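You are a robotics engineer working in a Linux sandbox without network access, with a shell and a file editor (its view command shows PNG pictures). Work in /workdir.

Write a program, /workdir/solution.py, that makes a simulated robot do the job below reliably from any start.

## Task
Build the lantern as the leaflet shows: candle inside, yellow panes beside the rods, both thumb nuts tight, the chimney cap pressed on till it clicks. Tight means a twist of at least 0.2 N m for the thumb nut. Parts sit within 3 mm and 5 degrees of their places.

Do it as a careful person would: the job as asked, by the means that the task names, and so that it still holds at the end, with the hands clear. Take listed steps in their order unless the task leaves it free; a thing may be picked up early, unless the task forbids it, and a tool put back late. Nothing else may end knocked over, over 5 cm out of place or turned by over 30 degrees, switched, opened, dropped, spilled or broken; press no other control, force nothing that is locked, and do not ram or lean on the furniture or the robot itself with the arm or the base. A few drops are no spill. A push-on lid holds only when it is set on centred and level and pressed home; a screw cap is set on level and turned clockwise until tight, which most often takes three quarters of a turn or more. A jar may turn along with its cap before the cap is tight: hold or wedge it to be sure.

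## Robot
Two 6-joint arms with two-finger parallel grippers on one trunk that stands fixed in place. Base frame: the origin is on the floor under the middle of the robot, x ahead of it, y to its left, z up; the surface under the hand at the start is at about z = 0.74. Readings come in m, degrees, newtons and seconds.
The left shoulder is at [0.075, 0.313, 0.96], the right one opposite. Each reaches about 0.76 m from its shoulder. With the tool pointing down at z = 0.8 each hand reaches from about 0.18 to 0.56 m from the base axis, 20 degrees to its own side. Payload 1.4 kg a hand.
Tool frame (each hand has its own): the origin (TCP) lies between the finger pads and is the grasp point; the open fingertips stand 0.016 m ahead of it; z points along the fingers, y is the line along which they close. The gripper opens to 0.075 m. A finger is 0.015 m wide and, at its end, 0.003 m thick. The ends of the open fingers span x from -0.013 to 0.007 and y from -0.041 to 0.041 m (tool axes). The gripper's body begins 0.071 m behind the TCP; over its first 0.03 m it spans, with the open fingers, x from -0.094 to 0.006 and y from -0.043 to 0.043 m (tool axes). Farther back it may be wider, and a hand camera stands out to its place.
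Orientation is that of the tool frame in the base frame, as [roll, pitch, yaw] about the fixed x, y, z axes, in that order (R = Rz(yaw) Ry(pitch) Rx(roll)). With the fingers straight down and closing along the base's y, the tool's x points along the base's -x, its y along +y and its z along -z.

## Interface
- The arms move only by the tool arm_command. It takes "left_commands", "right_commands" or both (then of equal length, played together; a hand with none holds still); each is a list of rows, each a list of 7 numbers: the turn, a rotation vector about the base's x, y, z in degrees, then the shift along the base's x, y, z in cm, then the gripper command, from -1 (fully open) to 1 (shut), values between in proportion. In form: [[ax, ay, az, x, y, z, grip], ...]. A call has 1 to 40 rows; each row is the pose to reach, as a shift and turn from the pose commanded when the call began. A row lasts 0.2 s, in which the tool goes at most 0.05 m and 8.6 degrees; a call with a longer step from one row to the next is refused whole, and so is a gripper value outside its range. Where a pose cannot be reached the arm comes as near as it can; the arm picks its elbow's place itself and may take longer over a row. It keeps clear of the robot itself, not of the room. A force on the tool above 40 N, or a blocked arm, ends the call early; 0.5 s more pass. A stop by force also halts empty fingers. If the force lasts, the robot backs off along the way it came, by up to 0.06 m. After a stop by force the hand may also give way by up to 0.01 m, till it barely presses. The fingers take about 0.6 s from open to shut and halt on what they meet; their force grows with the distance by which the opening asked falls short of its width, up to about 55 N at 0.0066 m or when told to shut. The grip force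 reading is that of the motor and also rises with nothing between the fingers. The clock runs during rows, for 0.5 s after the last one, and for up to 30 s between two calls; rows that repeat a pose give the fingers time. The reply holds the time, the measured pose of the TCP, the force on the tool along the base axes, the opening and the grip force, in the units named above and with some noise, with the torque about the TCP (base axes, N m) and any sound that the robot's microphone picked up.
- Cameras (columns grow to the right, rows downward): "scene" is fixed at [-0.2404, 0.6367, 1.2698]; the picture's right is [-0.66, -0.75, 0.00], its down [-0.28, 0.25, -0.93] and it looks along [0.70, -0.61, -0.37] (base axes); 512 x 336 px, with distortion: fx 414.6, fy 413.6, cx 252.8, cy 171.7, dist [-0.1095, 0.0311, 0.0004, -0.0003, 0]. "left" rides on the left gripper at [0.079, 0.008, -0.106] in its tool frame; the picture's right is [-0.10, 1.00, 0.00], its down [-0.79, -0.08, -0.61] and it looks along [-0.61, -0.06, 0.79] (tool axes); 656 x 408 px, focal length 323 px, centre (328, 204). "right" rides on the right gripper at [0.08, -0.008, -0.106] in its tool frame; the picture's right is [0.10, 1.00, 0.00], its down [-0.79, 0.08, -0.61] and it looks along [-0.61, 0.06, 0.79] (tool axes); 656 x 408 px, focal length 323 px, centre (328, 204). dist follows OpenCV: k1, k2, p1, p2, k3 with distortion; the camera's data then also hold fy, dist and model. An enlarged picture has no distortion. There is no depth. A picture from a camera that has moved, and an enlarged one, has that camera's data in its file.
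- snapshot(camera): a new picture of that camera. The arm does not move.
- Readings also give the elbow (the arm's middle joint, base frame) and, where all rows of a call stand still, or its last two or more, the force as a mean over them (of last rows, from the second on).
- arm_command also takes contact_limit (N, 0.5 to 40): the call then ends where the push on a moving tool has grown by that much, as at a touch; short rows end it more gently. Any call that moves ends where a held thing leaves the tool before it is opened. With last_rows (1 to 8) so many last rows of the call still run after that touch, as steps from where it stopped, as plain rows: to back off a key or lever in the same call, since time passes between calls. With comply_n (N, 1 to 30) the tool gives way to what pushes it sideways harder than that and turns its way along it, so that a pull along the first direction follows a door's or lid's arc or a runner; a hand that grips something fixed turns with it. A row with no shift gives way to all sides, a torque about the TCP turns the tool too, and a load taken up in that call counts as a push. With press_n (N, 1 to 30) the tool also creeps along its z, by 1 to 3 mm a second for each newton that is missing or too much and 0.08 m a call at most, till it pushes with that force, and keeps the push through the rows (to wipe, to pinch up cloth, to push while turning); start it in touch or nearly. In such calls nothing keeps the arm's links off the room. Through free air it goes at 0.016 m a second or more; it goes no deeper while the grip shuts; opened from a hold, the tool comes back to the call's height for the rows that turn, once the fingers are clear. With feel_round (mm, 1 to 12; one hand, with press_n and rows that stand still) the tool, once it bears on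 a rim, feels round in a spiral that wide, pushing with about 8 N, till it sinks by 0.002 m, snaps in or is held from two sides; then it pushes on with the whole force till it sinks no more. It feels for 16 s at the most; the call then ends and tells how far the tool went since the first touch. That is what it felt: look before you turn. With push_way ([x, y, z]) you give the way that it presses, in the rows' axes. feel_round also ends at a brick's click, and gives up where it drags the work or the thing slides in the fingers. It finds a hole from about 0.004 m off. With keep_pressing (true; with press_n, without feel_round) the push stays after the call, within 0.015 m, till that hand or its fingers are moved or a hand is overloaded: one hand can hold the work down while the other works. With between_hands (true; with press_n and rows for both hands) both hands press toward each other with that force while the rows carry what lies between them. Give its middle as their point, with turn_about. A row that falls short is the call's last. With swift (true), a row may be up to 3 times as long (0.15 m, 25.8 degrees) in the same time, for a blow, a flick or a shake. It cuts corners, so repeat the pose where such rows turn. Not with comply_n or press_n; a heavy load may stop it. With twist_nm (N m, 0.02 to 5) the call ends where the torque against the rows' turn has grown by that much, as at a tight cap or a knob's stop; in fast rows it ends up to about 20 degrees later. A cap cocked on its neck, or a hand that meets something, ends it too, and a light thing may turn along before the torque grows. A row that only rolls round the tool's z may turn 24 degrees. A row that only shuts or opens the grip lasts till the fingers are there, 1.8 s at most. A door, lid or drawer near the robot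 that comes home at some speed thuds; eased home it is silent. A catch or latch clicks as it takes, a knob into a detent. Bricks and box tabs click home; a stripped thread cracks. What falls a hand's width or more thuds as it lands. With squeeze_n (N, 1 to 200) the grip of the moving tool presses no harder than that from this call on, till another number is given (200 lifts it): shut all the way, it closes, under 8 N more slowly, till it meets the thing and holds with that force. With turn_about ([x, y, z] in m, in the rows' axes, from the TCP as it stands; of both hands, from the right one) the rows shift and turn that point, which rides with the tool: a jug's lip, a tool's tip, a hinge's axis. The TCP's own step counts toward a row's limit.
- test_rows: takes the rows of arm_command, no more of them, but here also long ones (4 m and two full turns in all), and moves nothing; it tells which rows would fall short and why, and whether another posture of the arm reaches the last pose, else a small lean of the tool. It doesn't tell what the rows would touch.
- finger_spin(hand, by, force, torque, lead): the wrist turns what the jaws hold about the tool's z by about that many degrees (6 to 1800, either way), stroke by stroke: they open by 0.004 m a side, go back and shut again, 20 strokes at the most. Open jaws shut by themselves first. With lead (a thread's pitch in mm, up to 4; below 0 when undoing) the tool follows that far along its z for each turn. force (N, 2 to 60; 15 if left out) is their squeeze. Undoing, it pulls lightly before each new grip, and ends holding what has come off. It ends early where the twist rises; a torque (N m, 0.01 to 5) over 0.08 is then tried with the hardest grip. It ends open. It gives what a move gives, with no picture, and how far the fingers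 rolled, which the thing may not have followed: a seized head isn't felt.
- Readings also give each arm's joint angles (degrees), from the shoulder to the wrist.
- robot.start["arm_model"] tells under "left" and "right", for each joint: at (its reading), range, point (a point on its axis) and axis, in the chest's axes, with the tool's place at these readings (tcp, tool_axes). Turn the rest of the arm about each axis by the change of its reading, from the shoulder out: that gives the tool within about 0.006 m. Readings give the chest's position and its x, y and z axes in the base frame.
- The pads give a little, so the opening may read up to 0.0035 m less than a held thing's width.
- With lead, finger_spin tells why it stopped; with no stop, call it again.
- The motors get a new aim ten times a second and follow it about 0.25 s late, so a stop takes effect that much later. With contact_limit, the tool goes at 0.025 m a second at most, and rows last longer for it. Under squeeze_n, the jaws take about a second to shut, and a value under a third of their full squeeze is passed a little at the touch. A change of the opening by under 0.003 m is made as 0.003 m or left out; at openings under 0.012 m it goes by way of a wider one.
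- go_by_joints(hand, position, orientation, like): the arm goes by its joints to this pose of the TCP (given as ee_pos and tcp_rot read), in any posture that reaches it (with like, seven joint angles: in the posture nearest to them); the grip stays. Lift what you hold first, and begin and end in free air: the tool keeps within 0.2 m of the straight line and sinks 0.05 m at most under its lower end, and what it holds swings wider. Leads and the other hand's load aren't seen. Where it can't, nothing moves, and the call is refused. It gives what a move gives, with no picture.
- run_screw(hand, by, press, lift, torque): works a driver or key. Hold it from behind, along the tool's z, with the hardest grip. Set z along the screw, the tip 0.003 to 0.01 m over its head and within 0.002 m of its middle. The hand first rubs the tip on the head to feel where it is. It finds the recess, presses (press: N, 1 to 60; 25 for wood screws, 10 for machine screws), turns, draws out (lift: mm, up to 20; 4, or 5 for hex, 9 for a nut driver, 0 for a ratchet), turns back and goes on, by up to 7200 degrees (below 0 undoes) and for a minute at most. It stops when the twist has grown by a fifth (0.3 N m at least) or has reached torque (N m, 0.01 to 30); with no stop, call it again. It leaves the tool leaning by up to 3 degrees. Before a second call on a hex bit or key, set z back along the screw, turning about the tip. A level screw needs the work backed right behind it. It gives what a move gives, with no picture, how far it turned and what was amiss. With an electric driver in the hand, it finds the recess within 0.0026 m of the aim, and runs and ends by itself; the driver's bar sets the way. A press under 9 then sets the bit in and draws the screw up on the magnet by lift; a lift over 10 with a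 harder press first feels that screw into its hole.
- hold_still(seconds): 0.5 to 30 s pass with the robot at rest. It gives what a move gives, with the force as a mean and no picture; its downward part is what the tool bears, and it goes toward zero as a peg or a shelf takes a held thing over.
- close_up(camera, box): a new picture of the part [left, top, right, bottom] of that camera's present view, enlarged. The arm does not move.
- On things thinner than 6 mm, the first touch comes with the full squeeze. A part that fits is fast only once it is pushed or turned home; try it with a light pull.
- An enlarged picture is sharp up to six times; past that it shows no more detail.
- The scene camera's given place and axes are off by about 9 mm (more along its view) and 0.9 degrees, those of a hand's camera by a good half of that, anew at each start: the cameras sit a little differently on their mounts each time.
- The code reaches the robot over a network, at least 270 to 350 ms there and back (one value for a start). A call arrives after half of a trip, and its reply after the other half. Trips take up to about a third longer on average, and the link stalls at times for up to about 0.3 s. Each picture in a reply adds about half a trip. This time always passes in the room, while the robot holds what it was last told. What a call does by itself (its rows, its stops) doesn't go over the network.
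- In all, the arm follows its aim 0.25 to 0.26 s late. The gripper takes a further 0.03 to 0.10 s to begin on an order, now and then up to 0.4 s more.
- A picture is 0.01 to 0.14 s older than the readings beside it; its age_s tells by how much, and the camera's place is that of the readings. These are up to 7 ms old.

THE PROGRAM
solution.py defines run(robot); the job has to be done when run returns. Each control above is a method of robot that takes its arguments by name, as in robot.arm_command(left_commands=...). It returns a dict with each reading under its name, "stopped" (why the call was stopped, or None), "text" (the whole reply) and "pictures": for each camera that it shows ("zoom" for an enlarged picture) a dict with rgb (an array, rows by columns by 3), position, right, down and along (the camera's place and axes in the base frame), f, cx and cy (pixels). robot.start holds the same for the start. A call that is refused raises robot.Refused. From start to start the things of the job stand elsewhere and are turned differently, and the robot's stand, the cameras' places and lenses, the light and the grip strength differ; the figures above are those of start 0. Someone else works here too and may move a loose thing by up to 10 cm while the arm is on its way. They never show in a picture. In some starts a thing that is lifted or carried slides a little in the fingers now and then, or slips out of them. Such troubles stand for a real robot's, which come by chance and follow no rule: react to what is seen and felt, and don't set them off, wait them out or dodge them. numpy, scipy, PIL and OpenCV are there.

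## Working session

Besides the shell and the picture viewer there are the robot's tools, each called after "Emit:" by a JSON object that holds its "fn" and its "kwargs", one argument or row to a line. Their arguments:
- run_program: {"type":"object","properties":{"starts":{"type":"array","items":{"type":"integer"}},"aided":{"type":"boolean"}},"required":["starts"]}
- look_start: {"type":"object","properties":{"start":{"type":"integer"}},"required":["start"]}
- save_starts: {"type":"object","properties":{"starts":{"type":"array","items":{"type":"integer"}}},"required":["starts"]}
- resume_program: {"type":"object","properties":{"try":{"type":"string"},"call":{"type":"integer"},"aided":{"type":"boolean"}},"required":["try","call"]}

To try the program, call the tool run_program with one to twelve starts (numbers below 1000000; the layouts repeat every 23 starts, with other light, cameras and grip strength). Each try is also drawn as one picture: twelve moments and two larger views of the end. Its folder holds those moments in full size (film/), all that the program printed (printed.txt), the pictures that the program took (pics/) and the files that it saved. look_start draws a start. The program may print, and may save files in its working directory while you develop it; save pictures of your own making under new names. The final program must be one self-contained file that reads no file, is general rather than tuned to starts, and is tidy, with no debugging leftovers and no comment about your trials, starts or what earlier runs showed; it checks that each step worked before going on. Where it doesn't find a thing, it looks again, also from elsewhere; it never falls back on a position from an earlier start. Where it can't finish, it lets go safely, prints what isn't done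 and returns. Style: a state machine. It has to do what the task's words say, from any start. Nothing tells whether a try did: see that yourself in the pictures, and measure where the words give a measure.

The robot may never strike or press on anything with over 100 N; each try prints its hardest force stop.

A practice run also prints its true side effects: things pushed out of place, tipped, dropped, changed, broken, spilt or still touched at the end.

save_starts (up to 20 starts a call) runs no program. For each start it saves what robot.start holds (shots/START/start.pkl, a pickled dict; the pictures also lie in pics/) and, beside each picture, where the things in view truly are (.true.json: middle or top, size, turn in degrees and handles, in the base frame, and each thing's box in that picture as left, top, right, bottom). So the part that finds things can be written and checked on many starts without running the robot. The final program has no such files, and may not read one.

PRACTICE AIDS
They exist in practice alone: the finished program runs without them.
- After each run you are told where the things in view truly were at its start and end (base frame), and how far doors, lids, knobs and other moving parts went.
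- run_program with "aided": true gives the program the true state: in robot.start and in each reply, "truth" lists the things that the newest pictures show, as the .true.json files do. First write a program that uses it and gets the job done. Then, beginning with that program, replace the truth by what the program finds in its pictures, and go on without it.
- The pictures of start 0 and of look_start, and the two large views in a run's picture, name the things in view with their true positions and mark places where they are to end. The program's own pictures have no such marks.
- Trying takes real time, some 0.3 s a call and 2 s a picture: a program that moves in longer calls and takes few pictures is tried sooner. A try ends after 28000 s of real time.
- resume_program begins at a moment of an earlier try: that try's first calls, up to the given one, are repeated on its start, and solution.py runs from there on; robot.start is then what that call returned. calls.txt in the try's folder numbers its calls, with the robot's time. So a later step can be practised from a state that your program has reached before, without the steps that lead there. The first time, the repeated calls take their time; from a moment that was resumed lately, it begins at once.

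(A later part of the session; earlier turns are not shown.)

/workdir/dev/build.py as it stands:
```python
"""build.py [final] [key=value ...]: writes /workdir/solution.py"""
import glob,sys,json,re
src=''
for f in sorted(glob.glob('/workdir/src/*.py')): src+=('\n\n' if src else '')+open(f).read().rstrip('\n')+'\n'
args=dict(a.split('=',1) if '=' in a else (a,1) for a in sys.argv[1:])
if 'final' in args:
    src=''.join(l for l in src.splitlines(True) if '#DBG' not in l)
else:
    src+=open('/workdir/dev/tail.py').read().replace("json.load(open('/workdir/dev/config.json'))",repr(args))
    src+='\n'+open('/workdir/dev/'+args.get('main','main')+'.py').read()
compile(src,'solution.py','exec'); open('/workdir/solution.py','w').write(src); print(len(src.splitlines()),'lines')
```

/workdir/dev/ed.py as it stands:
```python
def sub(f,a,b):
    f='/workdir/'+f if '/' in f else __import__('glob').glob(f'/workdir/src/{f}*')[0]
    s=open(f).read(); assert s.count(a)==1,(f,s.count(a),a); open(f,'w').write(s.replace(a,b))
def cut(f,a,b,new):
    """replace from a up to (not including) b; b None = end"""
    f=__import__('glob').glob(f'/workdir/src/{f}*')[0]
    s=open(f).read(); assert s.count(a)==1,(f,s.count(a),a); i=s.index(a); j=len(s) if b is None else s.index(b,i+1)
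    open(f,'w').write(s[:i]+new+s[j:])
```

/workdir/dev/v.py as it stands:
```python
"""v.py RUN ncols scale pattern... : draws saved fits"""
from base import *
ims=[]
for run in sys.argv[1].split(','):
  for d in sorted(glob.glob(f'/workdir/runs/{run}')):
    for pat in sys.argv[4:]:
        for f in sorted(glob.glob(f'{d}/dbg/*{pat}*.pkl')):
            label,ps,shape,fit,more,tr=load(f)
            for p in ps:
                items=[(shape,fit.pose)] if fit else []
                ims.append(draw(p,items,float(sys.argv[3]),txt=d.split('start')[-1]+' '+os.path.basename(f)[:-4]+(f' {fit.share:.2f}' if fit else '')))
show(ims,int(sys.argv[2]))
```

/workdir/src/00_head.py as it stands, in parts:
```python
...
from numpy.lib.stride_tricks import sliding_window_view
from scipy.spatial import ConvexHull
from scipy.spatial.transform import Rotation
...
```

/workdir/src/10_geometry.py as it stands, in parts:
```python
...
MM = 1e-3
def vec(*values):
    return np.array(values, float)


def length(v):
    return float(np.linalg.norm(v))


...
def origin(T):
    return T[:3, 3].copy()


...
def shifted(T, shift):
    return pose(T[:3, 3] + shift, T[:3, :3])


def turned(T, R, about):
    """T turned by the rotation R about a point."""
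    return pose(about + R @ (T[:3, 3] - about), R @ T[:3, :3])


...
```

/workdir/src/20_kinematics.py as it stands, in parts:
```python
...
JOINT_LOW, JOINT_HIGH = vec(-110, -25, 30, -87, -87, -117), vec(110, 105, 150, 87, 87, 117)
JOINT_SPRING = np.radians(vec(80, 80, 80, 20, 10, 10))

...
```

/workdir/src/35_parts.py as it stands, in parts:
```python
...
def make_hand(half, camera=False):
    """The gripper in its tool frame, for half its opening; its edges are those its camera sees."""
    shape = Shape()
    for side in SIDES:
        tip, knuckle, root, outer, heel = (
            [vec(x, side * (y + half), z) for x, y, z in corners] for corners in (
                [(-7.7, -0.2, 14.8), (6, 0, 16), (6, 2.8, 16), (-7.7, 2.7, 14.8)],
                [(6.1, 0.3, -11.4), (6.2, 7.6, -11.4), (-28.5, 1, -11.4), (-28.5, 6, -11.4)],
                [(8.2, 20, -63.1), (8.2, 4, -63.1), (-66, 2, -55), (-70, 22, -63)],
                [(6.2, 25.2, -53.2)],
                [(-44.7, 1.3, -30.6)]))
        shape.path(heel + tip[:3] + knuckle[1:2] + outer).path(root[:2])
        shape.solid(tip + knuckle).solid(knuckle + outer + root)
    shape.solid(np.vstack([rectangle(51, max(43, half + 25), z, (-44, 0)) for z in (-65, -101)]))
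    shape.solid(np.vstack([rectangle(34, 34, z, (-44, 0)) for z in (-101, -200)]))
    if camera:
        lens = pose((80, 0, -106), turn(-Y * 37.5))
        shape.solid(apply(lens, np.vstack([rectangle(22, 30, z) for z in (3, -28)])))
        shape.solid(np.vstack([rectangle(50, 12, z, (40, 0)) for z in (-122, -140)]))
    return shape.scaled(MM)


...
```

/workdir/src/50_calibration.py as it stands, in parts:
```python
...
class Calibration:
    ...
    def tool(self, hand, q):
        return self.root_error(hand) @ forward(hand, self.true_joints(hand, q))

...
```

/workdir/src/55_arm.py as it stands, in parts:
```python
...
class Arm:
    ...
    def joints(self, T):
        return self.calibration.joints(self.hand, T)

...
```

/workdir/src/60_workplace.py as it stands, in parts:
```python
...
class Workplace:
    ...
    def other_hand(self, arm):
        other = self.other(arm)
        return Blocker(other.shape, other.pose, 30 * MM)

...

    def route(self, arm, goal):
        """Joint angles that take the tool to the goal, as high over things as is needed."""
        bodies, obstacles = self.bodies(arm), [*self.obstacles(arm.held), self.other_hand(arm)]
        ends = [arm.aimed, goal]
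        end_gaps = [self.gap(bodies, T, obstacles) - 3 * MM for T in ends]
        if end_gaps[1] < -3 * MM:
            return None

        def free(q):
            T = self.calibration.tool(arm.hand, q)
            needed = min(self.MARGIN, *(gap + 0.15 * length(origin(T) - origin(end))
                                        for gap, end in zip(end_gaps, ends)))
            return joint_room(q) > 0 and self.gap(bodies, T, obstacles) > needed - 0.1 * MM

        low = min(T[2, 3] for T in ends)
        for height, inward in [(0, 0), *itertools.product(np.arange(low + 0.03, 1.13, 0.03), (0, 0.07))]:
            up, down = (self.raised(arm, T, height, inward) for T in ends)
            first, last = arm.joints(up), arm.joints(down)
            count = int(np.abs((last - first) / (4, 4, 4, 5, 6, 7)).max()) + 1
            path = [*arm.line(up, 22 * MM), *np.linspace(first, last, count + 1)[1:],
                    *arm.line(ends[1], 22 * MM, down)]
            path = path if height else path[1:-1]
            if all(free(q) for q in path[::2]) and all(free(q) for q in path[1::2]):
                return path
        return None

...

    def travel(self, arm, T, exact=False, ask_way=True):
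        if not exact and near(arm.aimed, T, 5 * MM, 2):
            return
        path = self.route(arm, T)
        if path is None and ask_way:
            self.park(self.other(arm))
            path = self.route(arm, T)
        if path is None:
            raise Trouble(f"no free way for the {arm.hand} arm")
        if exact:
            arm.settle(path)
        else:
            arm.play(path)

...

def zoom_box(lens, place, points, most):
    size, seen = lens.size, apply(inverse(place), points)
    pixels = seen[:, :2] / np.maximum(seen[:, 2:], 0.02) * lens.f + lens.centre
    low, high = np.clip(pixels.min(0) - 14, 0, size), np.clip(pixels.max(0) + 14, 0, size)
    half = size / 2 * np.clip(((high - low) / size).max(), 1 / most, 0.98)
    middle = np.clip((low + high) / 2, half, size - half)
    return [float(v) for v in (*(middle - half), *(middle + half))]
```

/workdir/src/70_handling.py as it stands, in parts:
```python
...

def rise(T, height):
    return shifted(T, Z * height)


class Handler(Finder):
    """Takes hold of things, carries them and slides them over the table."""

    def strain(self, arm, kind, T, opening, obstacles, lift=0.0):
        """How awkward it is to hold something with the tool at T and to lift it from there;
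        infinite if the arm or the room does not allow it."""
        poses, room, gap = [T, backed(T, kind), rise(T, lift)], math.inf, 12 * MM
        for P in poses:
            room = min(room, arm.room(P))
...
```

```bash
cd /workdir/dev && cat > e1.py <<'E'
from ed import *
sub('00','from scipy.spatial import ConvexHull','from scipy.sparse.csgraph import dijkstra\nfrom scipy.spatial import ConvexHull')
cut('60','    def route(self, arm, goal):','    def travel(','''    def route(self, arm, goal):
        """Joint angles that take the tool to the goal, clear of everything; None if no way is found."""
        bodies, obstacles = self.bodies(arm), [*self.obstacles(arm.held), self.other_hand(arm)]
        ends = [arm.aimed, goal]
        end_gaps = [self.gap(bodies, T, obstacles) - 3 * MM for T in ends]
        if end_gaps[1] < -3 * MM:
            return None
        lowest = min(T[2, 3] for T in ends) - 5 * MM

        def free(q):
            T = self.calibration.tool(arm.hand, q)
            needed = min(self.MARGIN, *(gap + 0.15 * length(origin(T) - origin(end))
                                        for gap, end in zip(end_gaps, ends)))
            return T[2, 3] > lowest and T[0, 3] < 0.72 and self.gap(bodies, T, obstacles) > needed - 0.1 * MM

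        first, last, chance = arm.goal, arm.joints(goal), np.random.default_rng(0)
        stops = [arm.joints(rise(T, height)) for T in ends for height in (0.02, 0.04, 0.07, 0.1, 0.15)]
        stops += [first + share * (last - first) + chance.normal((0, -0.5, -0.3, 0, 0, 0)) * size
                  for share, size in itertools.product((0, 0.5, 1), np.geomspace(4, 30, 40))]
        return shortest_way(np.vstack([first, last, np.clip(stops, JOINT_LOW + 2, JOINT_HIGH - 2)]), free)

''')
sub('60','''def zoom_box(''','''def shortest_way(stops, free):
    """The shortest way from the first of these joint angles to the second, by way of any others."""
    strides = (stops[:, None] - stops) / JOINT_STRIDE
    costs, counts = np.linalg.norm(strides, axis=2) + 1, np.abs(strides).max(2).astype(int) + 1

    @lru_cache(maxsize=None)
    def passable(a, b):
        steps = np.linspace(stops[a], stops[b], 2 * counts[a, b] + 1)[1:-1]
        return all(free(steps[k]) for k in np.argsort((np.arange(len(steps)) * 0.618 + 0.5) % 1))

    for stop in range(2, len(stops)):
        if not passable(0, 1) and not free(stops[stop]):
            costs[stop] = costs[:, stop] = np.inf
    for _ in range(500):
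        onward, legs = dijkstra(costs, indices=1, return_predecessors=True)[1], []
        if onward[0] < 0:
            break
        while not legs or legs[-1][1] != 1:
            start = legs[-1][1] if legs else 0
            legs.append((start, onward[start]))
        blocked = next((leg for leg in legs if not passable(*leg)), None)
        if blocked is None:
            return [q for a, b in legs for q in np.linspace(stops[a], stops[b], counts[a, b] + 1)][1:]
        costs[blocked] = costs[blocked[::-1]] = np.inf
    return None


def zoom_box(''')
sub('20','JOINT_SPRING =','JOINT_STRIDE = vec(3.5, 3.5, 4, 5, 6, 7)\nJOINT_SPRING =')
cut('70','def rise(T, height):','class Handler','')
sub('10','def turned(','''def rise(T, height):
    return shifted(T, Z * height)


def turned(''')
sub('35','for z in (-101, -200)]','for z in (-101, -250)]')
E
python3 e1.py && (python3 f4.py 2 9 > ../tmp/o1.txt & python3 f4.py 6 13 > ../tmp/o2.txt; wait); cat ../tmp/o1.txt ../tmp/o2.txt | sed -E 's/ +/ /g'
```

```text
2 candle right own 18 view az -72 el 31 d 0.33 q [-19. -10. 134. 38. -42. -17.] routes 13 13 8 gap 24 1.7s
2 post left own -12 view az 78 el 31 d 0.33 q [ 1. -14. 135. 50. 39. 74.] routes 13 13 11 gap 26 0.9s
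2 post left own -12 view az 93 el 31 d 0.33 q [ 18. 7. 116. 46. 39. 71.] routes 11 11 11 gap 18 1.0s
2 post left own -102 view az 81 el 31 d 0.33 q [ -0. -9. 135. 63. 44. 56.] routes 22 32 8 gap 21 7.4s
2 post left own -102 view az 66 el 39 d 0.33 q [ 37. -17. 136. 35. 28. -7.] routes 25 None 11 gap 17 7.8s
2 red pane left own -102 view az 7 el 31 d 0.33 q [ 78. -8. 105. 68. -37. -67.] routes 16 16 28 gap 29 2.6s
2 red pane left own -102 view az 81 el 31 d 0.33 q [ 11. -13. 113. 77. 45. 40.] routes 21 20 8 gap 14 2.8s
2 yellow pane left own -12 view az 79 el 32 d 0.27 q [ -2. 13. 107. 79. 54. 29.] routes 24 24 9 gap 23 2.4s
2 yellow pane left own -12 view az 79 el 31 d 0.33 q [ 30. -19. 116. 54. 29. 40.] routes 19 19 9 gap 32 2.9s
2 roof right own 78 view az -25 el 31 d 0.33 q [-84. -14. 107. 64. 33. 53.] routes 21 21 28 gap 35 3.7s
2 nut right own -42 view az -70 el 23 d 0.33 q [ 9. -9. 115. 80. -52. -54.] routes 15 15 9 gap 16 2.8s
2 nut right own 48 view az -42 el 31 d 0.33 q [-81. -12. 107. 52. 23. 32.] routes 15 15 25 gap 32 6.4s
2 cap right own -42 view az -70 el 24 d 0.33 q [-12. -19. 112. 66. -50. -21.] routes 19 19 9 gap 16 2.5s
9 candle right own 18 view az -87 el 31 d 0.33 q [-25. -13. 133. 40. -35. -55.] routes 13 13 8 gap 27 1.3s
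9 post left own -12 view az 78 el 31 d 0.33 q [ 1. -14. 135. 50. 39. 73.] routes 12 12 11 gap 26 0.9s
9 post left own -12 view az 93 el 31 d 0.33 q [ 18. 6. 116. 46. 39. 71.] routes 11 11 11 gap 18 0.8s
9 post left own -102 view az 81 el 39 d 0.33 q [ 11. -11. 129. 63. 37. 41.] routes 20 None 7 gap 13 6.1s
9 red pane left own -102 view az 7 el 31 d 0.33 q [ 78. -8. 105. 68. -37. -67.] routes 15 15 28 gap 29 2.6s
9 red pane left own -102 view az 81 el 31 d 0.33 q [ 11. -13. 113. 77. 45. 40.] routes 19 18 8 gap 14 3.0s
9 yellow pane left own -12 view az 79 el 32 d 0.27 q [ -2. 13. 107. 79. 54. 29.] routes 23 23 9 gap 22 2.8s
9 yellow pane left own -12 view az 79 el 31 d 0.33 q [ 30. -19. 116. 54. 29. 40.] routes 18 19 9 gap 31 2.2s
9 roof right own 68 view az -25 el 31 d 0.33 q [-84. -14. 107. 64. 33. 53.] routes 22 22 29 gap 33 3.2s
9 nut right own -42 view az -70 el 23 d 0.33 q [ 9. -9. 115. 80. -52. -54.] routes 16 16 9 gap 16 2.9s
9 nut right own 48 view az -42 el 31 d 0.33 q [-81. -12. 107. 52. 23. 32.] routes 16 16 25 gap 32 6.1s
9 cap right own -42 view az -70 el 24 d 0.33 q [-12. -19. 112. 66. -50. -21.] routes 20 19 9 gap 16 3.2s
6 candle right own 42 view az -93 el 23 d 0.33 q [-14. -5. 134. 41. -48. -74.] routes 12 12 11 gap 14 2.7s
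6 post left own -78 view az 6 el 39 d 0.40 q [ 76. -13. 117. 64. -29. -67.] routes 12 12 26 gap 38 1.8s
6 post left own -78 view az 81 el 31 d 0.33 q [ -5. -2. 129. 67. 43. 63.] routes 20 34 9 gap 22 8.8s
6 post left own -78 view az 21 el 39 d 0.40 q [ 80. -7. 112. 56. -26. -55.] routes 15 15 24 gap 38 2.2s
6 post left own -78 view az 81 el 39 d 0.33 q [ 29. -9. 128. 48. 36. 18.] routes 26 None 9 gap 15 9.1s
6 red pane left own -78 view az 22 el 31 d 0.33 q [ 72. -18. 115. 56. -29. -44.] routes 16 16 26 gap 30 2.0s
6 red pane left own -78 view az 52 el 39 d 0.28 q [103. -20. 132. 54. -46. 14.] routes 19 19 None gap 18 4.5s
6 yellow pane left own 12 view az 82 el 32 d 0.33 q [ 4. -17. 113. 75. 39. 74.] routes 25 25 13 gap 19 1.7s
6 yellow pane left own 12 view az 97 el 31 d 0.33 q [ 24. -6. 104. 68. 38. 67.] routes 24 24 10 gap 29 2.4s
6 roof right own 112 view az -40 el 39 d 0.33 q [-68. -16. 102. 64. 13. 24.] routes 21 21 21 gap 15 2.5s
6 nut right own -18 view az -70 el 24 d 0.27 q [ -3. -18. 126. 62. -52. -34.] routes 18 18 9 gap 16 3.8s
6 nut right own 42 view az -3 el 31 d 0.33 q [-87. 4. 95. 62. 40. 106.] routes 13 13 27 gap 26 4.9s
6 cap right own -33 view az -70 el 31 d 0.33 q [-19. -13. 100. 73. -41. -14.] routes 21 21 7 gap 19 3.1s
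13 candle right own 28 view az -77 el 31 d 0.33 q [-17. -4. 128. 43. -44. -26.] routes 14 14 8 gap 17 1.4s
13 post left own -92 view az 6 el 39 d 0.40 q [ 79. -16. 119. 66. -30. -70.] routes 12 12 29 gap 38 3.6s
13 post left own -92 view az 81 el 31 d 0.33 q [ -3. -6. 133. 65. 44. 59.] routes 20 35 9 gap 23 7.7s
13 post left own -2 view az 96 el 31 d 0.33 q [ 20. 9. 114. 48. 39. 73.] routes 14 14 11 gap 21 0.6s
13 post left own -92 view az 66 el 39 d 0.33 q [ 37. -20. 137. 37. 28. -7.] routes 28 None 11 gap 14 7.7s
13 red pane left own -92 view az 20 el 31 d 0.33 q [ 72. -19. 115. 56. -29. -44.] routes 21 21 28 gap 24 3.2s
13 red pane left own -92 view az 66 el 32 d 0.32 q [ -2. -18. 129. 72. 56. 9.] routes 20 20 11 gap 15 3.3s
13 yellow pane left own -2 view az 65 el 31 d 0.33 q [ -4. -18. 117. 79. 45. 40.] routes 18 18 8 gap 29 2.5s
13 yellow pane left own -2 view az 95 el 31 d 0.33 q [ 24. -6. 104. 68. 39. 68.] routes 14 14 10 gap 28 1.6s
13 roof right own -2 view az -100 el 24 d 0.27 q [-23. -2. 109. 59. -47. -70.] routes 20 21 11 gap 22 1.5s
13 nut right own -32 view az -70 el 31 d 0.33 q [ 1. -12. 109. 81. -45. -41.] routes 19 19 9 gap 20 2.6s
13 nut right own 43 view az -17 el 39 d 0.33 q [-82. 17. 67. 81. 28. 61.] routes 16 16 32 gap 15 5.7s
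13 cap right own -47 view az -85 el 24 d 0.33 q [-17. -19. 108. 69. -44. -59.] routes 23 23 9 gap 16 2.6s
```

```bash
cd /workdir && python3 dev/build.py
```

```text
2246 lines
```

Emit:
{"fn": "run_program", "kwargs": {
  "starts": [0,2],
  "aided": true
}}

```text
start 0: the program ran to its end; ended at 255 s after 113 calls; force stops 0; side effects: lamp post is still touched; picture: runs/024_start0/film.png
truly, at the start (base frame, m): lantern base middle [0.486, 0.076, 0.813], turned -106.0 degrees; grooved post middle [0.591, 0.258, 0.812], turned -90.0 degrees; grooved post middle [0.545, 0.258, 0.812], turned -90.0 degrees; grooved post middle [0.499, 0.258, 0.812], turned -90.0 degrees; grooved post middle [0.453, 0.258, 0.812], turned -90.0 degrees; red glass pane middle [0.589, 0.364, 0.802], turned -90.0 degrees; red glass pane middle [0.543, 0.364, 0.802], turned -90.0 degrees; yellow glass pane middle [0.5, 0.364, 0.802], turned -90.0 degrees; yellow glass pane middle [0.454, 0.364, 0.802], turned -90.0 degrees; pillar candle middle [0.371, -0.104, 0.77], turned -67.0 degrees; lantern roof middle [0.603, -0.239, 0.781], turned -95.0 degrees; thumb nut middle [0.39, -0.193, 0.747], turned 150.0 degrees; thumb nut middle [0.491, -0.257, 0.757], turned 85.0 degrees; chimney cap middle [0.479, -0.353, 0.757], turned 7.0 degrees; teal t-shirt middle [0.503, 0.589, 0.772], its own corners (two of the hem, then the upper outer ends) [[0.424, 0.585, 0.741], [0.496, 0.593, 0.741], [0.552, 0.491, 0.741], [0.448, 0.666, 0.741]], the middle of its top edge [0.587, 0.567, 0.745], 20% lying open; square parts board middle [0.568, -0.236, 0.745], turned -95.0 degrees
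truly, at the end (base frame, m): lantern base middle [0.281, -0.02, 0.813], turned -102.0 degrees; grooved post middle [0.591, 0.258, 0.812], turned -90.0 degrees; grooved post middle [0.545, 0.258, 0.812], turned -90.0 degrees; grooved post middle [0.499, 0.258, 0.812], turned -90.0 degrees; grooved post middle [0.352, -0.062, 0.86], turned 176.0 degrees; red glass pane middle [0.589, 0.364, 0.802], turned -90.0 degrees; red glass pane middle [0.543, 0.364, 0.802], turned -90.0 degrees; yellow glass pane middle [0.5, 0.364, 0.802], turned -90.0 degrees; yellow glass pane middle [0.454, 0.364, 0.802], turned -90.0 degrees; pillar candle middle [0.28, -0.02, 0.794], turned -81.0 degrees; lantern roof middle [0.603, -0.239, 0.781], turned -95.0 degrees; thumb nut middle [0.39, -0.193, 0.747], turned 150.0 degrees; thumb nut middle [0.491, -0.257, 0.757], turned 85.0 degrees; chimney cap middle [0.479, -0.353, 0.757], turned 7.0 degrees; square parts board middle [0.568, -0.236, 0.745], turned -95.0 degrees; pane stand middle [0.522, 0.324, 0.757], turned -90.0 degrees

start 2: the program ran to its end; ended at 1084 s after 391 calls; force stops 0; side effects: lamp nut is still touched; picture: runs/024_start2/film.png
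truly, at the start (base frame, m): lantern base middle [0.494, 0.018, 0.813], turned -111.0 degrees; grooved post middle [0.603, 0.204, 0.812], turned -81.0 degrees; grooved post middle [0.557, 0.197, 0.812], turned -81.0 degrees; grooved post middle [0.512, 0.189, 0.812], turned -81.0 degrees; grooved post middle [0.466, 0.182, 0.812], turned -81.0 degrees; red glass pane middle [0.584, 0.308, 0.802], turned -81.0 degrees; red glass pane middle [0.539, 0.301, 0.802], turned -81.0 degrees; yellow glass pane middle [0.497, 0.294, 0.802], turned -81.0 degrees; yellow glass pane middle [0.451, 0.287, 0.802], turned -81.0 degrees; pillar candle middle [0.415, -0.225, 0.77], turned 141.0 degrees; lantern roof middle [0.646, -0.326, 0.781], turned 176.0 degrees; thumb nut middle [0.501, -0.243, 0.757], turned 38.0 degrees; thumb nut middle [0.485, -0.287, 0.757], turned 90.0 degrees; chimney cap middle [0.494, -0.414, 0.752], turned 11.0 degrees; teal t-shirt middle [0.503, 0.539, 0.772], its own corners (two of the hem, then the upper outer ends) [[0.424, 0.535, 0.741], [0.496, 0.543, 0.741], [0.552, 0.441, 0.741], [0.448, 0.616, 0.741]], the middle of its top edge [0.587, 0.517, 0.745], 20% lying open; square parts board middle [0.56, -0.26, 0.745], turned -90.0 degrees
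truly, at the end (base frame, m): lantern base middle [0.279, -0.021, 0.813], turned -105.0 degrees; grooved post middle [0.243, 0.04, 0.808], turned -105.0 degrees; grooved post middle [0.218, -0.057, 0.808], turned 165.0 degrees; grooved post middle [0.34, 0.015, 0.808], turned -105.0 degrees; grooved post middle [0.315, -0.082, 0.808], turned -105.0 degrees; red glass pane middle [0.231, -0.009, 0.816], turned -105.0 degrees; red glass pane middle [0.327, -0.034, 0.816], turned -105.0 degrees; yellow glass pane middle [0.291, 0.027, 0.816], turned -15.0 degrees; yellow glass pane middle [0.266, -0.07, 0.816], turned -15.0 degrees; pillar candle middle [0.278, -0.021, 0.794], turned 139.0 degrees; lantern roof middle [0.278, -0.022, 0.901], turned -105.0 degrees; thumb nut middle [0.501, -0.243, 0.757], turned 38.0 degrees; thumb nut middle [0.299, 0.056, 0.887], turned 24.0 degrees; chimney cap middle [0.494, -0.414, 0.752], turned 11.0 degrees; pane stand middle [0.525, 0.259, 0.757], turned -80.0 degrees; square parts board middle [0.56, -0.26, 0.745], turned -90.0 degrees
```

```bash
cd /workdir; ./s 024_start0 | grep "TROUBLE\|Trace\|Error\|redness\|=====" | tail -40;  ./s 024_start2 | grep "TROUBLE\|Trace\|Error\|redness\|=====" | tail -40
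```

```text
0 t0 ===== survey 
23 t50 ===== find 
26 t52 redness [0.1, 0.27, 1.2, 1.72] [np.float64(-0.06), np.float64(-0.02), np.float64(0.02), np.float64(0.06)]
46 t99 ===== draw_base 
75 t168 ===== fetch candle
95 t213 ===== fetch post
103 t239 TROUBLE insert left hand out of reach, approached as far as the arm can
103 t239 ===== recover 
104 t240 ===== find 
105 t242 TROUBLE insert left hand out of reach, approached as far as the arm can
105 t242 ===== recover 
106 t243 ===== find 
107 t245 TROUBLE insert left hand out of reach, approached as far as the arm can
107 t245 ===== recover 
108 t247 ===== find 
109 t248 TROUBLE insert left hand out of reach, approached as far as the arm can
109 t248 ===== recover 
110 t250 ===== find 
111 t252 TROUBLE insert left hand out of reach, approached as far as the arm can
111 t252 ===== recover 
112 t253 ===== find 
113 t255 TROUBLE insert left hand out of reach, approached as far as the arm can
113 t255 ===== recover 
113 t255 ===== recover
0 t0 ===== survey 
25 t57 ===== find 
28 t59 redness [0.11, 0.26, 1.34, 1.48] [np.float64(-0.06), np.float64(-0.02), np.float64(0.02), np.float64(0.06)]
48 t108 ===== draw_base 
76 t176 ===== fetch candle
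97 t222 ===== fetch post
121 t273 ===== fetch post
144 t316 ===== fetch post
174 t382 ===== draw_rack 
186 t410 ===== fetch post
210 t461 ===== fetch red pane
234 t516 ===== fetch red pane
258 t573 ===== fetch yellow pane
281 t625 ===== fetch yellow pane
303 t676 ===== return_rack 
316 t705 ===== fetch roof
339 t768 ===== fetch nut
359 t838 ===== tighten 
376 t1020 TROUBLE leave the nut did not stay in its place
376 t1020 ===== recover 
376 t1020 ===== find 
376 t1020 ===== fetch nut
384 t1067 TROUBLE insert right hand out of reach, approached as far as the arm can
384 t1067 ===== recover 
385 t1068 ===== find 
386 t1072 TROUBLE insert right hand out of reach, approached as far as the arm can
386 t1072 ===== recover 
387 t1073 ===== find 
388 t1078 TROUBLE insert right hand out of reach, approached as far as the arm can
388 t1078 ===== recover 
389 t1079 ===== find 
390 t1083 TROUBLE insert right hand out of reach, approached as far as the arm can
390 t1083 ===== recover 
391 t1084 ===== find 
391 t1084 ===== find
```

```bash
cd /workdir && W=520 ./s 024_start2 'fetch nut' | head -32; grep -n "^#36[0-9] finger" runs/024_start2/replies.txt | sed -E "s/\| left_[^|]*//g" | cut -c1-800 | head -2; echo; grep "^#10[234] " runs/024_start0/replies.txt | sed -E "s/\| [a-z]*_(force|moment|gripper_force|mean force)[^|]*//g" | cut -c1-900
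```

```text
## /workdir/runs/024_start2
339 t768 ===== fetch nut
341 t783 refresh nut share 0.93 n 141 [[491.7 -285.3 750.1] yaw -0.0 lean 0.4] [-1.55 0.83 -0.62 -0.06 -0.15 0.01]
344 t790 shut 0.02 [-0.22 0.42 0.64 0.07 0.06 0.04]
349 t808 observe nut share 0.96 n 68 [[300.8 56. 897.5] yaw 105.8 lean 0.4] [0.91 0.71 -0.1 0.36 -0.41 -0. ] vs truth [-0.4 -0.6 0.1] tilt 1 
350 t813 poised [-0.63 -0.77 -2.39]
351 t816 poised [-0.11 0.06 0.28]
353 t816 observe nut share 0.93 n 68 [[300.8 57.3 890.4] yaw 106.2 lean 0.3] [0.5 0.41 -0.08 0.16 -0.25 0. ] vs truth [-0.5 -0.3 -0. ] tilt 0 
354 t830 poised [0.94 0.77 0.47]
355 t833 poised [-0.06 -0.80 0.35]
356 t836 poised [-0.83 -0.07 -0.83]
357 t838 set on [-0.41 0.96 5.72] [0.09, -0.68, -0.55, 0.67, -0.01, -0.15]
359 t838 observe nut share 0.95 n 66 [[301.4 57. 879.6] yaw 105.9 lean 0.2] [-0.28 -0.21 0.45 0.04 0.12 -0. ] vs truth [0. 0.3 -0.9] tilt 0 
359 t838 ===== tighten 
360 t884 spin [4.19 -5.26 -0.32] [52.1, 29.4, 86.2, 59.6, 0.3, -117.6] the arm has no room for the strokes ['t: 884.2', 'fingers rolled: 173.0', 'strokes: 5', 'stopped: the arm has no room for the strokes'] [-0.14, 0.03, -0.02]
361 t884 anchor share 0.78 n 886 [[280.3 -20.1 740.6] yaw 75.7 lean 0.2] [0.02 1.08 0.6 0.05 0.19 -0.22] 
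362 t884 observe nut share 0.98 n 77 [[302.3 56.8 876. ] yaw -92.1 lean 0.2] [-4.16 -2.79 4.62 -0.27 0.68 -0. ] vs truth [1. 0.5 -3.5] tilt 0 
363 t922 spin [1.59 -2.77 1.67] [51.6, 28.6, 87.9, 58.2, 0.9, -117.9] the arm has no room for the strokes ['t: 922.1', 'fingers rolled: 3.0', 'strokes: 3', 'stopped: the arm has no room for the strokes'] [-0.02, -0.07, -0.02]
365 t922 observe nut share 0.96 n 82 [[300.8 58.3 878.8] yaw -92.6 lean 0.9] [-3.8 -2.26 3.69 -0.19 0.39 -0. ] vs truth [-0.5 1.9 -0.6] tilt 0 
366 t958 spin [0.03 -0.87 5.37] [51.1, 28.6, 87.9, 58.6, 1.4, -117.5] the arm has no room for the strokes ['t: 958.1', 'fingers rolled: 3.0', 'strokes: 3', 'stopped: the arm has no room for the strokes'] [-0.09, -0.05, -0.01]
367 t958 anchor share 0.79 n 887 [[280.6 -20.5 740.8] yaw 75.6 lean 0.1] [0.08 0.72 0.75 -0.09 -0.11 -0.2 ] 
368 t958 anchor share 0.79 n 580 [[281.8 -21. 740.1] yaw 75.6 lean 0.2] [-0.18 -0.6 0.1 0.08 -0.21 -0.17] 
368 t958 observe nut share 0.97 n 90 [[300.6 58.5 879.1] yaw -92.8 lean 0.7] [-1.82 -0.97 0.23 0.28 -0.19 0. ] vs truth [-0.6 2.2 -0.4] tilt 0 
369 t999 spin [4.51 -8.47 4.90] [50.2, 27.9, 88.8, 58.7, 0.1, -117.3] the grip shut on nothing ['t: 999.0', 'fingers rolled: 2.0', 'strokes: 2', 'stopped: the grip shut on nothing'] [-0.03, 0.0, -0.03]
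371 t999 anchor share 0.76 n 567 [[280.9 -20.3 739.9] yaw 75.5 lean 0.4] [0.32 0.4 -0.14 0.29 -0.29 -0.28] 
371 t999 observe nut share 0.96 n 132 [[302.8 54.7 876.9] yaw -93.5 lean 0.4] [-5.52 -3.52 -1.42 -0.27 0.04 -0. ] vs truth [1.5 -1.5 -2.6] tilt 0 
376 t1020 observe nut share 0.95 n 153 [[300.7 58.2 878.4] yaw 105.8 lean 0.4] [1.26 -0.17 5. 0.36 0.14 -0. ] vs truth [-0.3 2.1 -1. ] tilt 0 
376 t1020 TROUBLE leave the nut did not stay in its place
376 t1020 ===== recover 
376 t1020 ===== find 
376 t1020 ===== fetch nut
379 t1047 refresh nut share 0.93 n 145 [[300.8 57. 878.4] yaw 105.8 lean 0.3] [-1.15 0.22 -0. -0.07 -0.11 -0.01]
360:#360 finger_spin {'hand': 'right', 'by': 720, 'force': 20, 'torque': 0.35, 'lead': 1.0} t: 884.2 | right_ee_pos: [0.2969, 0.069, 0.9009] | right_tcp_rot: [175.9, -2.5, 114.6] | right_force: [0.1, 1.8, -1.1] | right_moment: [-0.14, 0.03, -0.02] | right_opening: 0.0254 | right_gripper_force: 17.3 | right_joint angles: [52.1, 29.5, 0.0, 86.1, 59.7, 89.6, 117.6] | fingers rolled: 173.0 | strokes: 5 | stopped: the arm has no room for the strokes
363:#363 finger_spin {'hand': 'right', 'by': 720, 'force': 20, 'torque': 0.35, 'lead': 1.0} t: 922.1 | right_ee_pos: [0.2977, 0.0668, 0.8999] | right_tcp_rot: [175.7, -3.3, 113.9] | right_force: [-0.9, 0.7, -0.3] | right_moment: [-0.02, -0.07, -0.02] | right_opening: 0.0246 | right_gripper_force: 18.4 | right_joint angles: [51.6, 28.5, 0.0, 87.9, 58.2, 89.1, 117.8] | fingers rolled: 3.0 | strokes: 3 | stopped: the arm has no room for the strokes

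#102 arm_command {'right_commands': 10} t: 234.5 | left_ee_pos: [0.4538, 0.2562, 0.9025] | left_tcp_rot: [179.9, 11.3, -178.2] | left_opening: 0.0133 | left_joint angles: [6.2, 28.1, 0.0, 86.3, 54.4, 91.6, 7.8] | right_ee_pos: [0.1605, -0.0346, 1.0076] | right_tcp_rot: [175.7, 23.3, 170.4] | right_opening: 0.0498 | right_joint angles: [74.0, -2.8, 0.0, 100.4, 75.0, 112.6, 81.2]
#103 arm_command {'left_commands': 16} t: 238.8 | left_ee_pos: [0.3514, -0.0507, 0.9046] | left_tcp_rot: [177.9, 10.8, 89.7] | left_opening: 0.0133 | left_joint angles: [51.8, 42.0, 0.0, 63.4, 64.8, 85.0, -37.8] | left hand out of reach, approached as far as the arm can: row 15 (row 15: the arm would meet the other arm; short by 0.018 m and 4.0 degrees) | right_ee_pos: [0.1605, -0.0346, 1.0074] | right_tcp_rot: [175.7, 23.3, 170.5] | right_opening: 0.0498 | right_joint angles: [74.0, -2.8, 0.0, 100.4, 75.0, 112.6, 81.2]
#104 arm_command {'left_commands': 2} t: 240.0 | left_ee_pos: [0.3522, -0.0525, 0.9067] | left_tcp_rot: [177.6, 11.0, 89.4] | left_opening: 0.0133 | left_joint angles: [51.9, 42.0, 0.0, 62.9, 64.9, 85.0, -38.0] | right_ee_pos: [0.1605, -0.0346, 1.0074] | right_tcp_rot: [175.7, 23.3, 170.5] | right_opening: 0.0498 | right_joint angles: [74.0, -2.8, 0.0, 100.4, 75.0, 112.6, 81.2]
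```

```bash
cd /workdir/dev && python3 v.py 024_start2 2 1.1 359_observe 36?_observe 2>&1 | tail -1; ls ../runs/024_start2/dbg | tail -32 | tr '\n' ' '
```

```text
333_anchor.pkl 334_anchor.pkl 334_observe_roof.pkl 338_anchor.pkl 339_anchor.pkl 339_observe_roof.pkl 341_refresh_nut.pkl 348_anchor.pkl 349_anchor.pkl 349_observe_nut.pkl 352_anchor.pkl 353_anchor.pkl 353_observe_nut.pkl 358_anchor.pkl 359_anchor.pkl 359_observe_nut.pkl 361_anchor.pkl 362_anchor.pkl 362_observe_nut.pkl 364_anchor.pkl 365_anchor.pkl 365_observe_nut.pkl 367_anchor.pkl 368_anchor.pkl 368_observe_nut.pkl 370_anchor.pkl 371_anchor.pkl 371_observe_nut.pkl 375_anchor.pkl 376_anchor.pkl 376_observe_nut.pkl 379_refresh_nut.pkl 
```

```bash
cd /workdir && wc -l src/* && cat src/00_head* src/10_geometry* src/20_kinematics*
```

```text
   15 src/00_head.py
  127 src/10_geometry.py
   62 src/20_kinematics.py
  150 src/30_shapes.py
  107 src/35_parts.py
  294 src/40_vision.py
  139 src/50_calibration.py
  147 src/55_arm.py
  205 src/60_workplace.py
  283 src/65_finding.py
  183 src/70_handling.py
  223 src/75_fitting.py
  178 src/80_job.py
 2113 total
"""Builds the glass lantern of the leaflet."""

import itertools
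import math
from collections import namedtuple
from functools import cached_property, lru_cache

import cv2
import numpy as np
from numpy.lib.stride_tricks import sliding_window_view
from scipy.sparse.csgraph import dijkstra
from scipy.spatial import ConvexHull
from scipy.spatial.transform import Rotation

cv2.setNumThreads(1)
# ---------------------------------------------------------------- geometry
# Lengths are in metres and angles in degrees; a pose is a 4 x 4 matrix.

X, Y, Z = np.eye(3)
MM = 1e-3


def vec(*values):
    return np.array(values, float)


def length(v):
    return float(np.linalg.norm(v))


def unit(v):
    return np.asarray(v, float) / np.linalg.norm(v, axis=-1, keepdims=True)


def level(v):
    """The horizontal part of a vector."""
    return vec(v[0], v[1], 0)


def turn(rotvec):
    """Rotation matrix of a rotation vector."""
    return cv2.Rodrigues(np.radians(np.asarray(rotvec, float)))[0]


def turn_of(R):
    """Rotation vector of a rotation matrix."""
    return Rotation.from_matrix(R[:3, :3]).as_rotvec(degrees=True)


def pose(p=(0, 0, 0), R=None):
    T = np.eye(4)
    T[:3, 3] = p
    if R is not None:
        T[:3, :3] = R
    return T


def flat_pose(x, y, z, yaw):
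    return pose((x, y, z), turn(Z * yaw))


def origin(T):
    return T[:3, 3].copy()


def inverse(T):
    return pose(-T[:3, :3].T @ T[:3, 3], T[:3, :3].T)


def apply(T, points):
    return np.asarray(points, float) @ T[:3, :3].T + T[:3, 3]


def shifted(T, shift):
    return pose(T[:3, 3] + shift, T[:3, :3])


def rise(T, height):
    return shifted(T, Z * height)


def turned(T, R, about):
    """T turned by the rotation R about a point."""
    return pose(about + R @ (T[:3, 3] - about), R @ T[:3, :3])


def nudged(T, step):
    """T moved by a step (shift, then turn) along and about its own axes."""
    return T @ pose(step[:3], turn(step[3:]))


def step_between(A, B):
    """The step that nudges A onto B."""
    D = inverse(A) @ B
    return np.r_[D[:3, 3], turn_of(D)]


def between(A, B, share):
    return nudged(A, share * step_between(A, B))


def near(A, B, shift, angle):
    step = step_between(A, B)
    return length(step[:3]) < shift and length(step[3:]) < angle


def wrap(angle, period=360.0):
    return (angle + period / 2) % period - period / 2


def heading(v):
    return math.degrees(math.atan2(v[1], v[0]))


def yaw_of(T):
    return heading(T[:3, 0])


def toward(azimuth, elevation=0.0):
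    a, e = math.radians(azimuth), math.radians(elevation)
    return vec(math.cos(a) * math.cos(e), math.sin(a) * math.cos(e), math.sin(e))


def angle_between(a, b):
    return math.degrees(math.acos(np.clip(unit(a) @ unit(b), -1, 1)))


def lean_of(T):
    return angle_between(T[:3, 2], Z)


def swing(a, b):
    """The shortest rotation that takes direction a to direction b."""
    axis = np.cross(unit(a), unit(b))
    if length(axis) < 1e-9:
        axis = np.cross(a, X if abs(unit(a)[0]) < 0.9 else Y)
    return turn(unit(axis) * angle_between(a, b))


def spread(shift, angle):
    """The covariance of a pose that is so uncertain along and about its own axes."""
    return np.diag(np.r_[np.ones(3) * shift, np.ones(3) * angle] ** 2)
# ---------------------------------------------------------------- arm kinematics

ROOTS = {"left": vec(0.06, 0.3, 0.96), "right": vec(0.06, -0.3, 0.96)}
SHOULDER_OUT, UPPER_ARM, FOREARM, WRIST_DROP = 0.02, 0.264, vec(0.245, 0, 0.06), 0.0739
WRIST_TO_TCP = vec(0.044, 0, 0.1663)
FINGERS_DOWN = np.diag([-1.0, 1.0, -1.0])
JOINT_LOW, JOINT_HIGH = vec(-110, -25, 30, -87, -87, -117), vec(110, 105, 150, 87, 87, 117)
JOINT_STRIDE = vec(3.5, 3.5, 4, 5, 6, 7)
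JOINT_SPRING = np.radians(vec(80, 80, 80, 20, 10, 10))


def tool_axes(yaw, tilt=0.0):
    """Fingers down with the camera behind them, then tipped forward and turned to a heading."""
    return turn(Z * yaw) @ turn(-Y * tilt) @ FINGERS_DOWN


def chain(hand, q):
    """The tool's pose, and a point on and the direction of each joint's axis."""
    plane = turn(Z * q[0])
    shoulder = ROOTS[hand] + plane[:, 0] * SHOULDER_OUT
    elbow = shoulder + toward(q[0], 90 - q[1]) * UPPER_ARM
    wrist = elbow + plane @ turn(Y * (q[1] + q[2] - 90)) @ FOREARM
    pitched = plane @ turn(Y * (q[1] + q[2] + q[3] - 180))
    centre = wrist - pitched[:, 2] * WRIST_DROP
    rolled = pitched @ turn(X * q[4])
    R = rolled @ turn(Z * q[5]) @ FINGERS_DOWN
    points = np.array([ROOTS[hand], shoulder, elbow, wrist, centre, centre])
    axes = np.array([Z, plane[:, 1], plane[:, 1], plane[:, 1], pitched[:, 0], rolled[:, 2]])
    return pose(centre + R @ WRIST_TO_TCP, R), points, axes


def forward(hand, q):
    return chain(hand, q)[0]


def backward(hand, T):
    """Joint angles for a pose of the tool; out of reach, the elbow comes out straight."""
    centre = T[:3, 3] - T[:3, :3] @ WRIST_TO_TCP - ROOTS[hand]
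    bearing = heading(centre)
    M = turn(-Z * bearing) @ T[:3, :3] @ FINGERS_DOWN
    pitch = math.atan2(M[0, 2], M[2, 2])
    out = math.hypot(centre[0], centre[1]) - SHOULDER_OUT + WRIST_DROP * math.sin(pitch)
    up = centre[2] + WRIST_DROP * math.cos(pitch)
    fore = math.hypot(FOREARM[0], FOREARM[2])
    cosine = (out ** 2 + up ** 2 - UPPER_ARM ** 2 - fore ** 2) / (2 * UPPER_ARM * fore)
    bend = math.acos(max(-1, min(1, cosine)))
    lift = math.atan2(out, up) - math.atan2(fore * math.sin(bend), UPPER_ARM + fore * math.cos(bend))
    elbow = bend + math.atan2(FOREARM[2], FOREARM[0])
    rest = (lift, elbow, pitch + math.pi - lift - elbow,
            math.asin(max(-1, min(1, -M[1, 2]))), math.atan2(M[1, 0], M[1, 1]))
    return np.r_[bearing, np.degrees(rest)]


def joint_room(q):
    """How far the joints are from their nearest limit."""
    return float(np.minimum(q - JOINT_LOW, JOINT_HIGH - q).min())


def joint_torques(hand, q, force, at):
    """What a force, acting at a point given in the tool's frame, puts on the joints."""
    T, points, axes = chain(hand, q)
    return (np.cross(apply(T, at) - points, force) * axes).sum(1)
```

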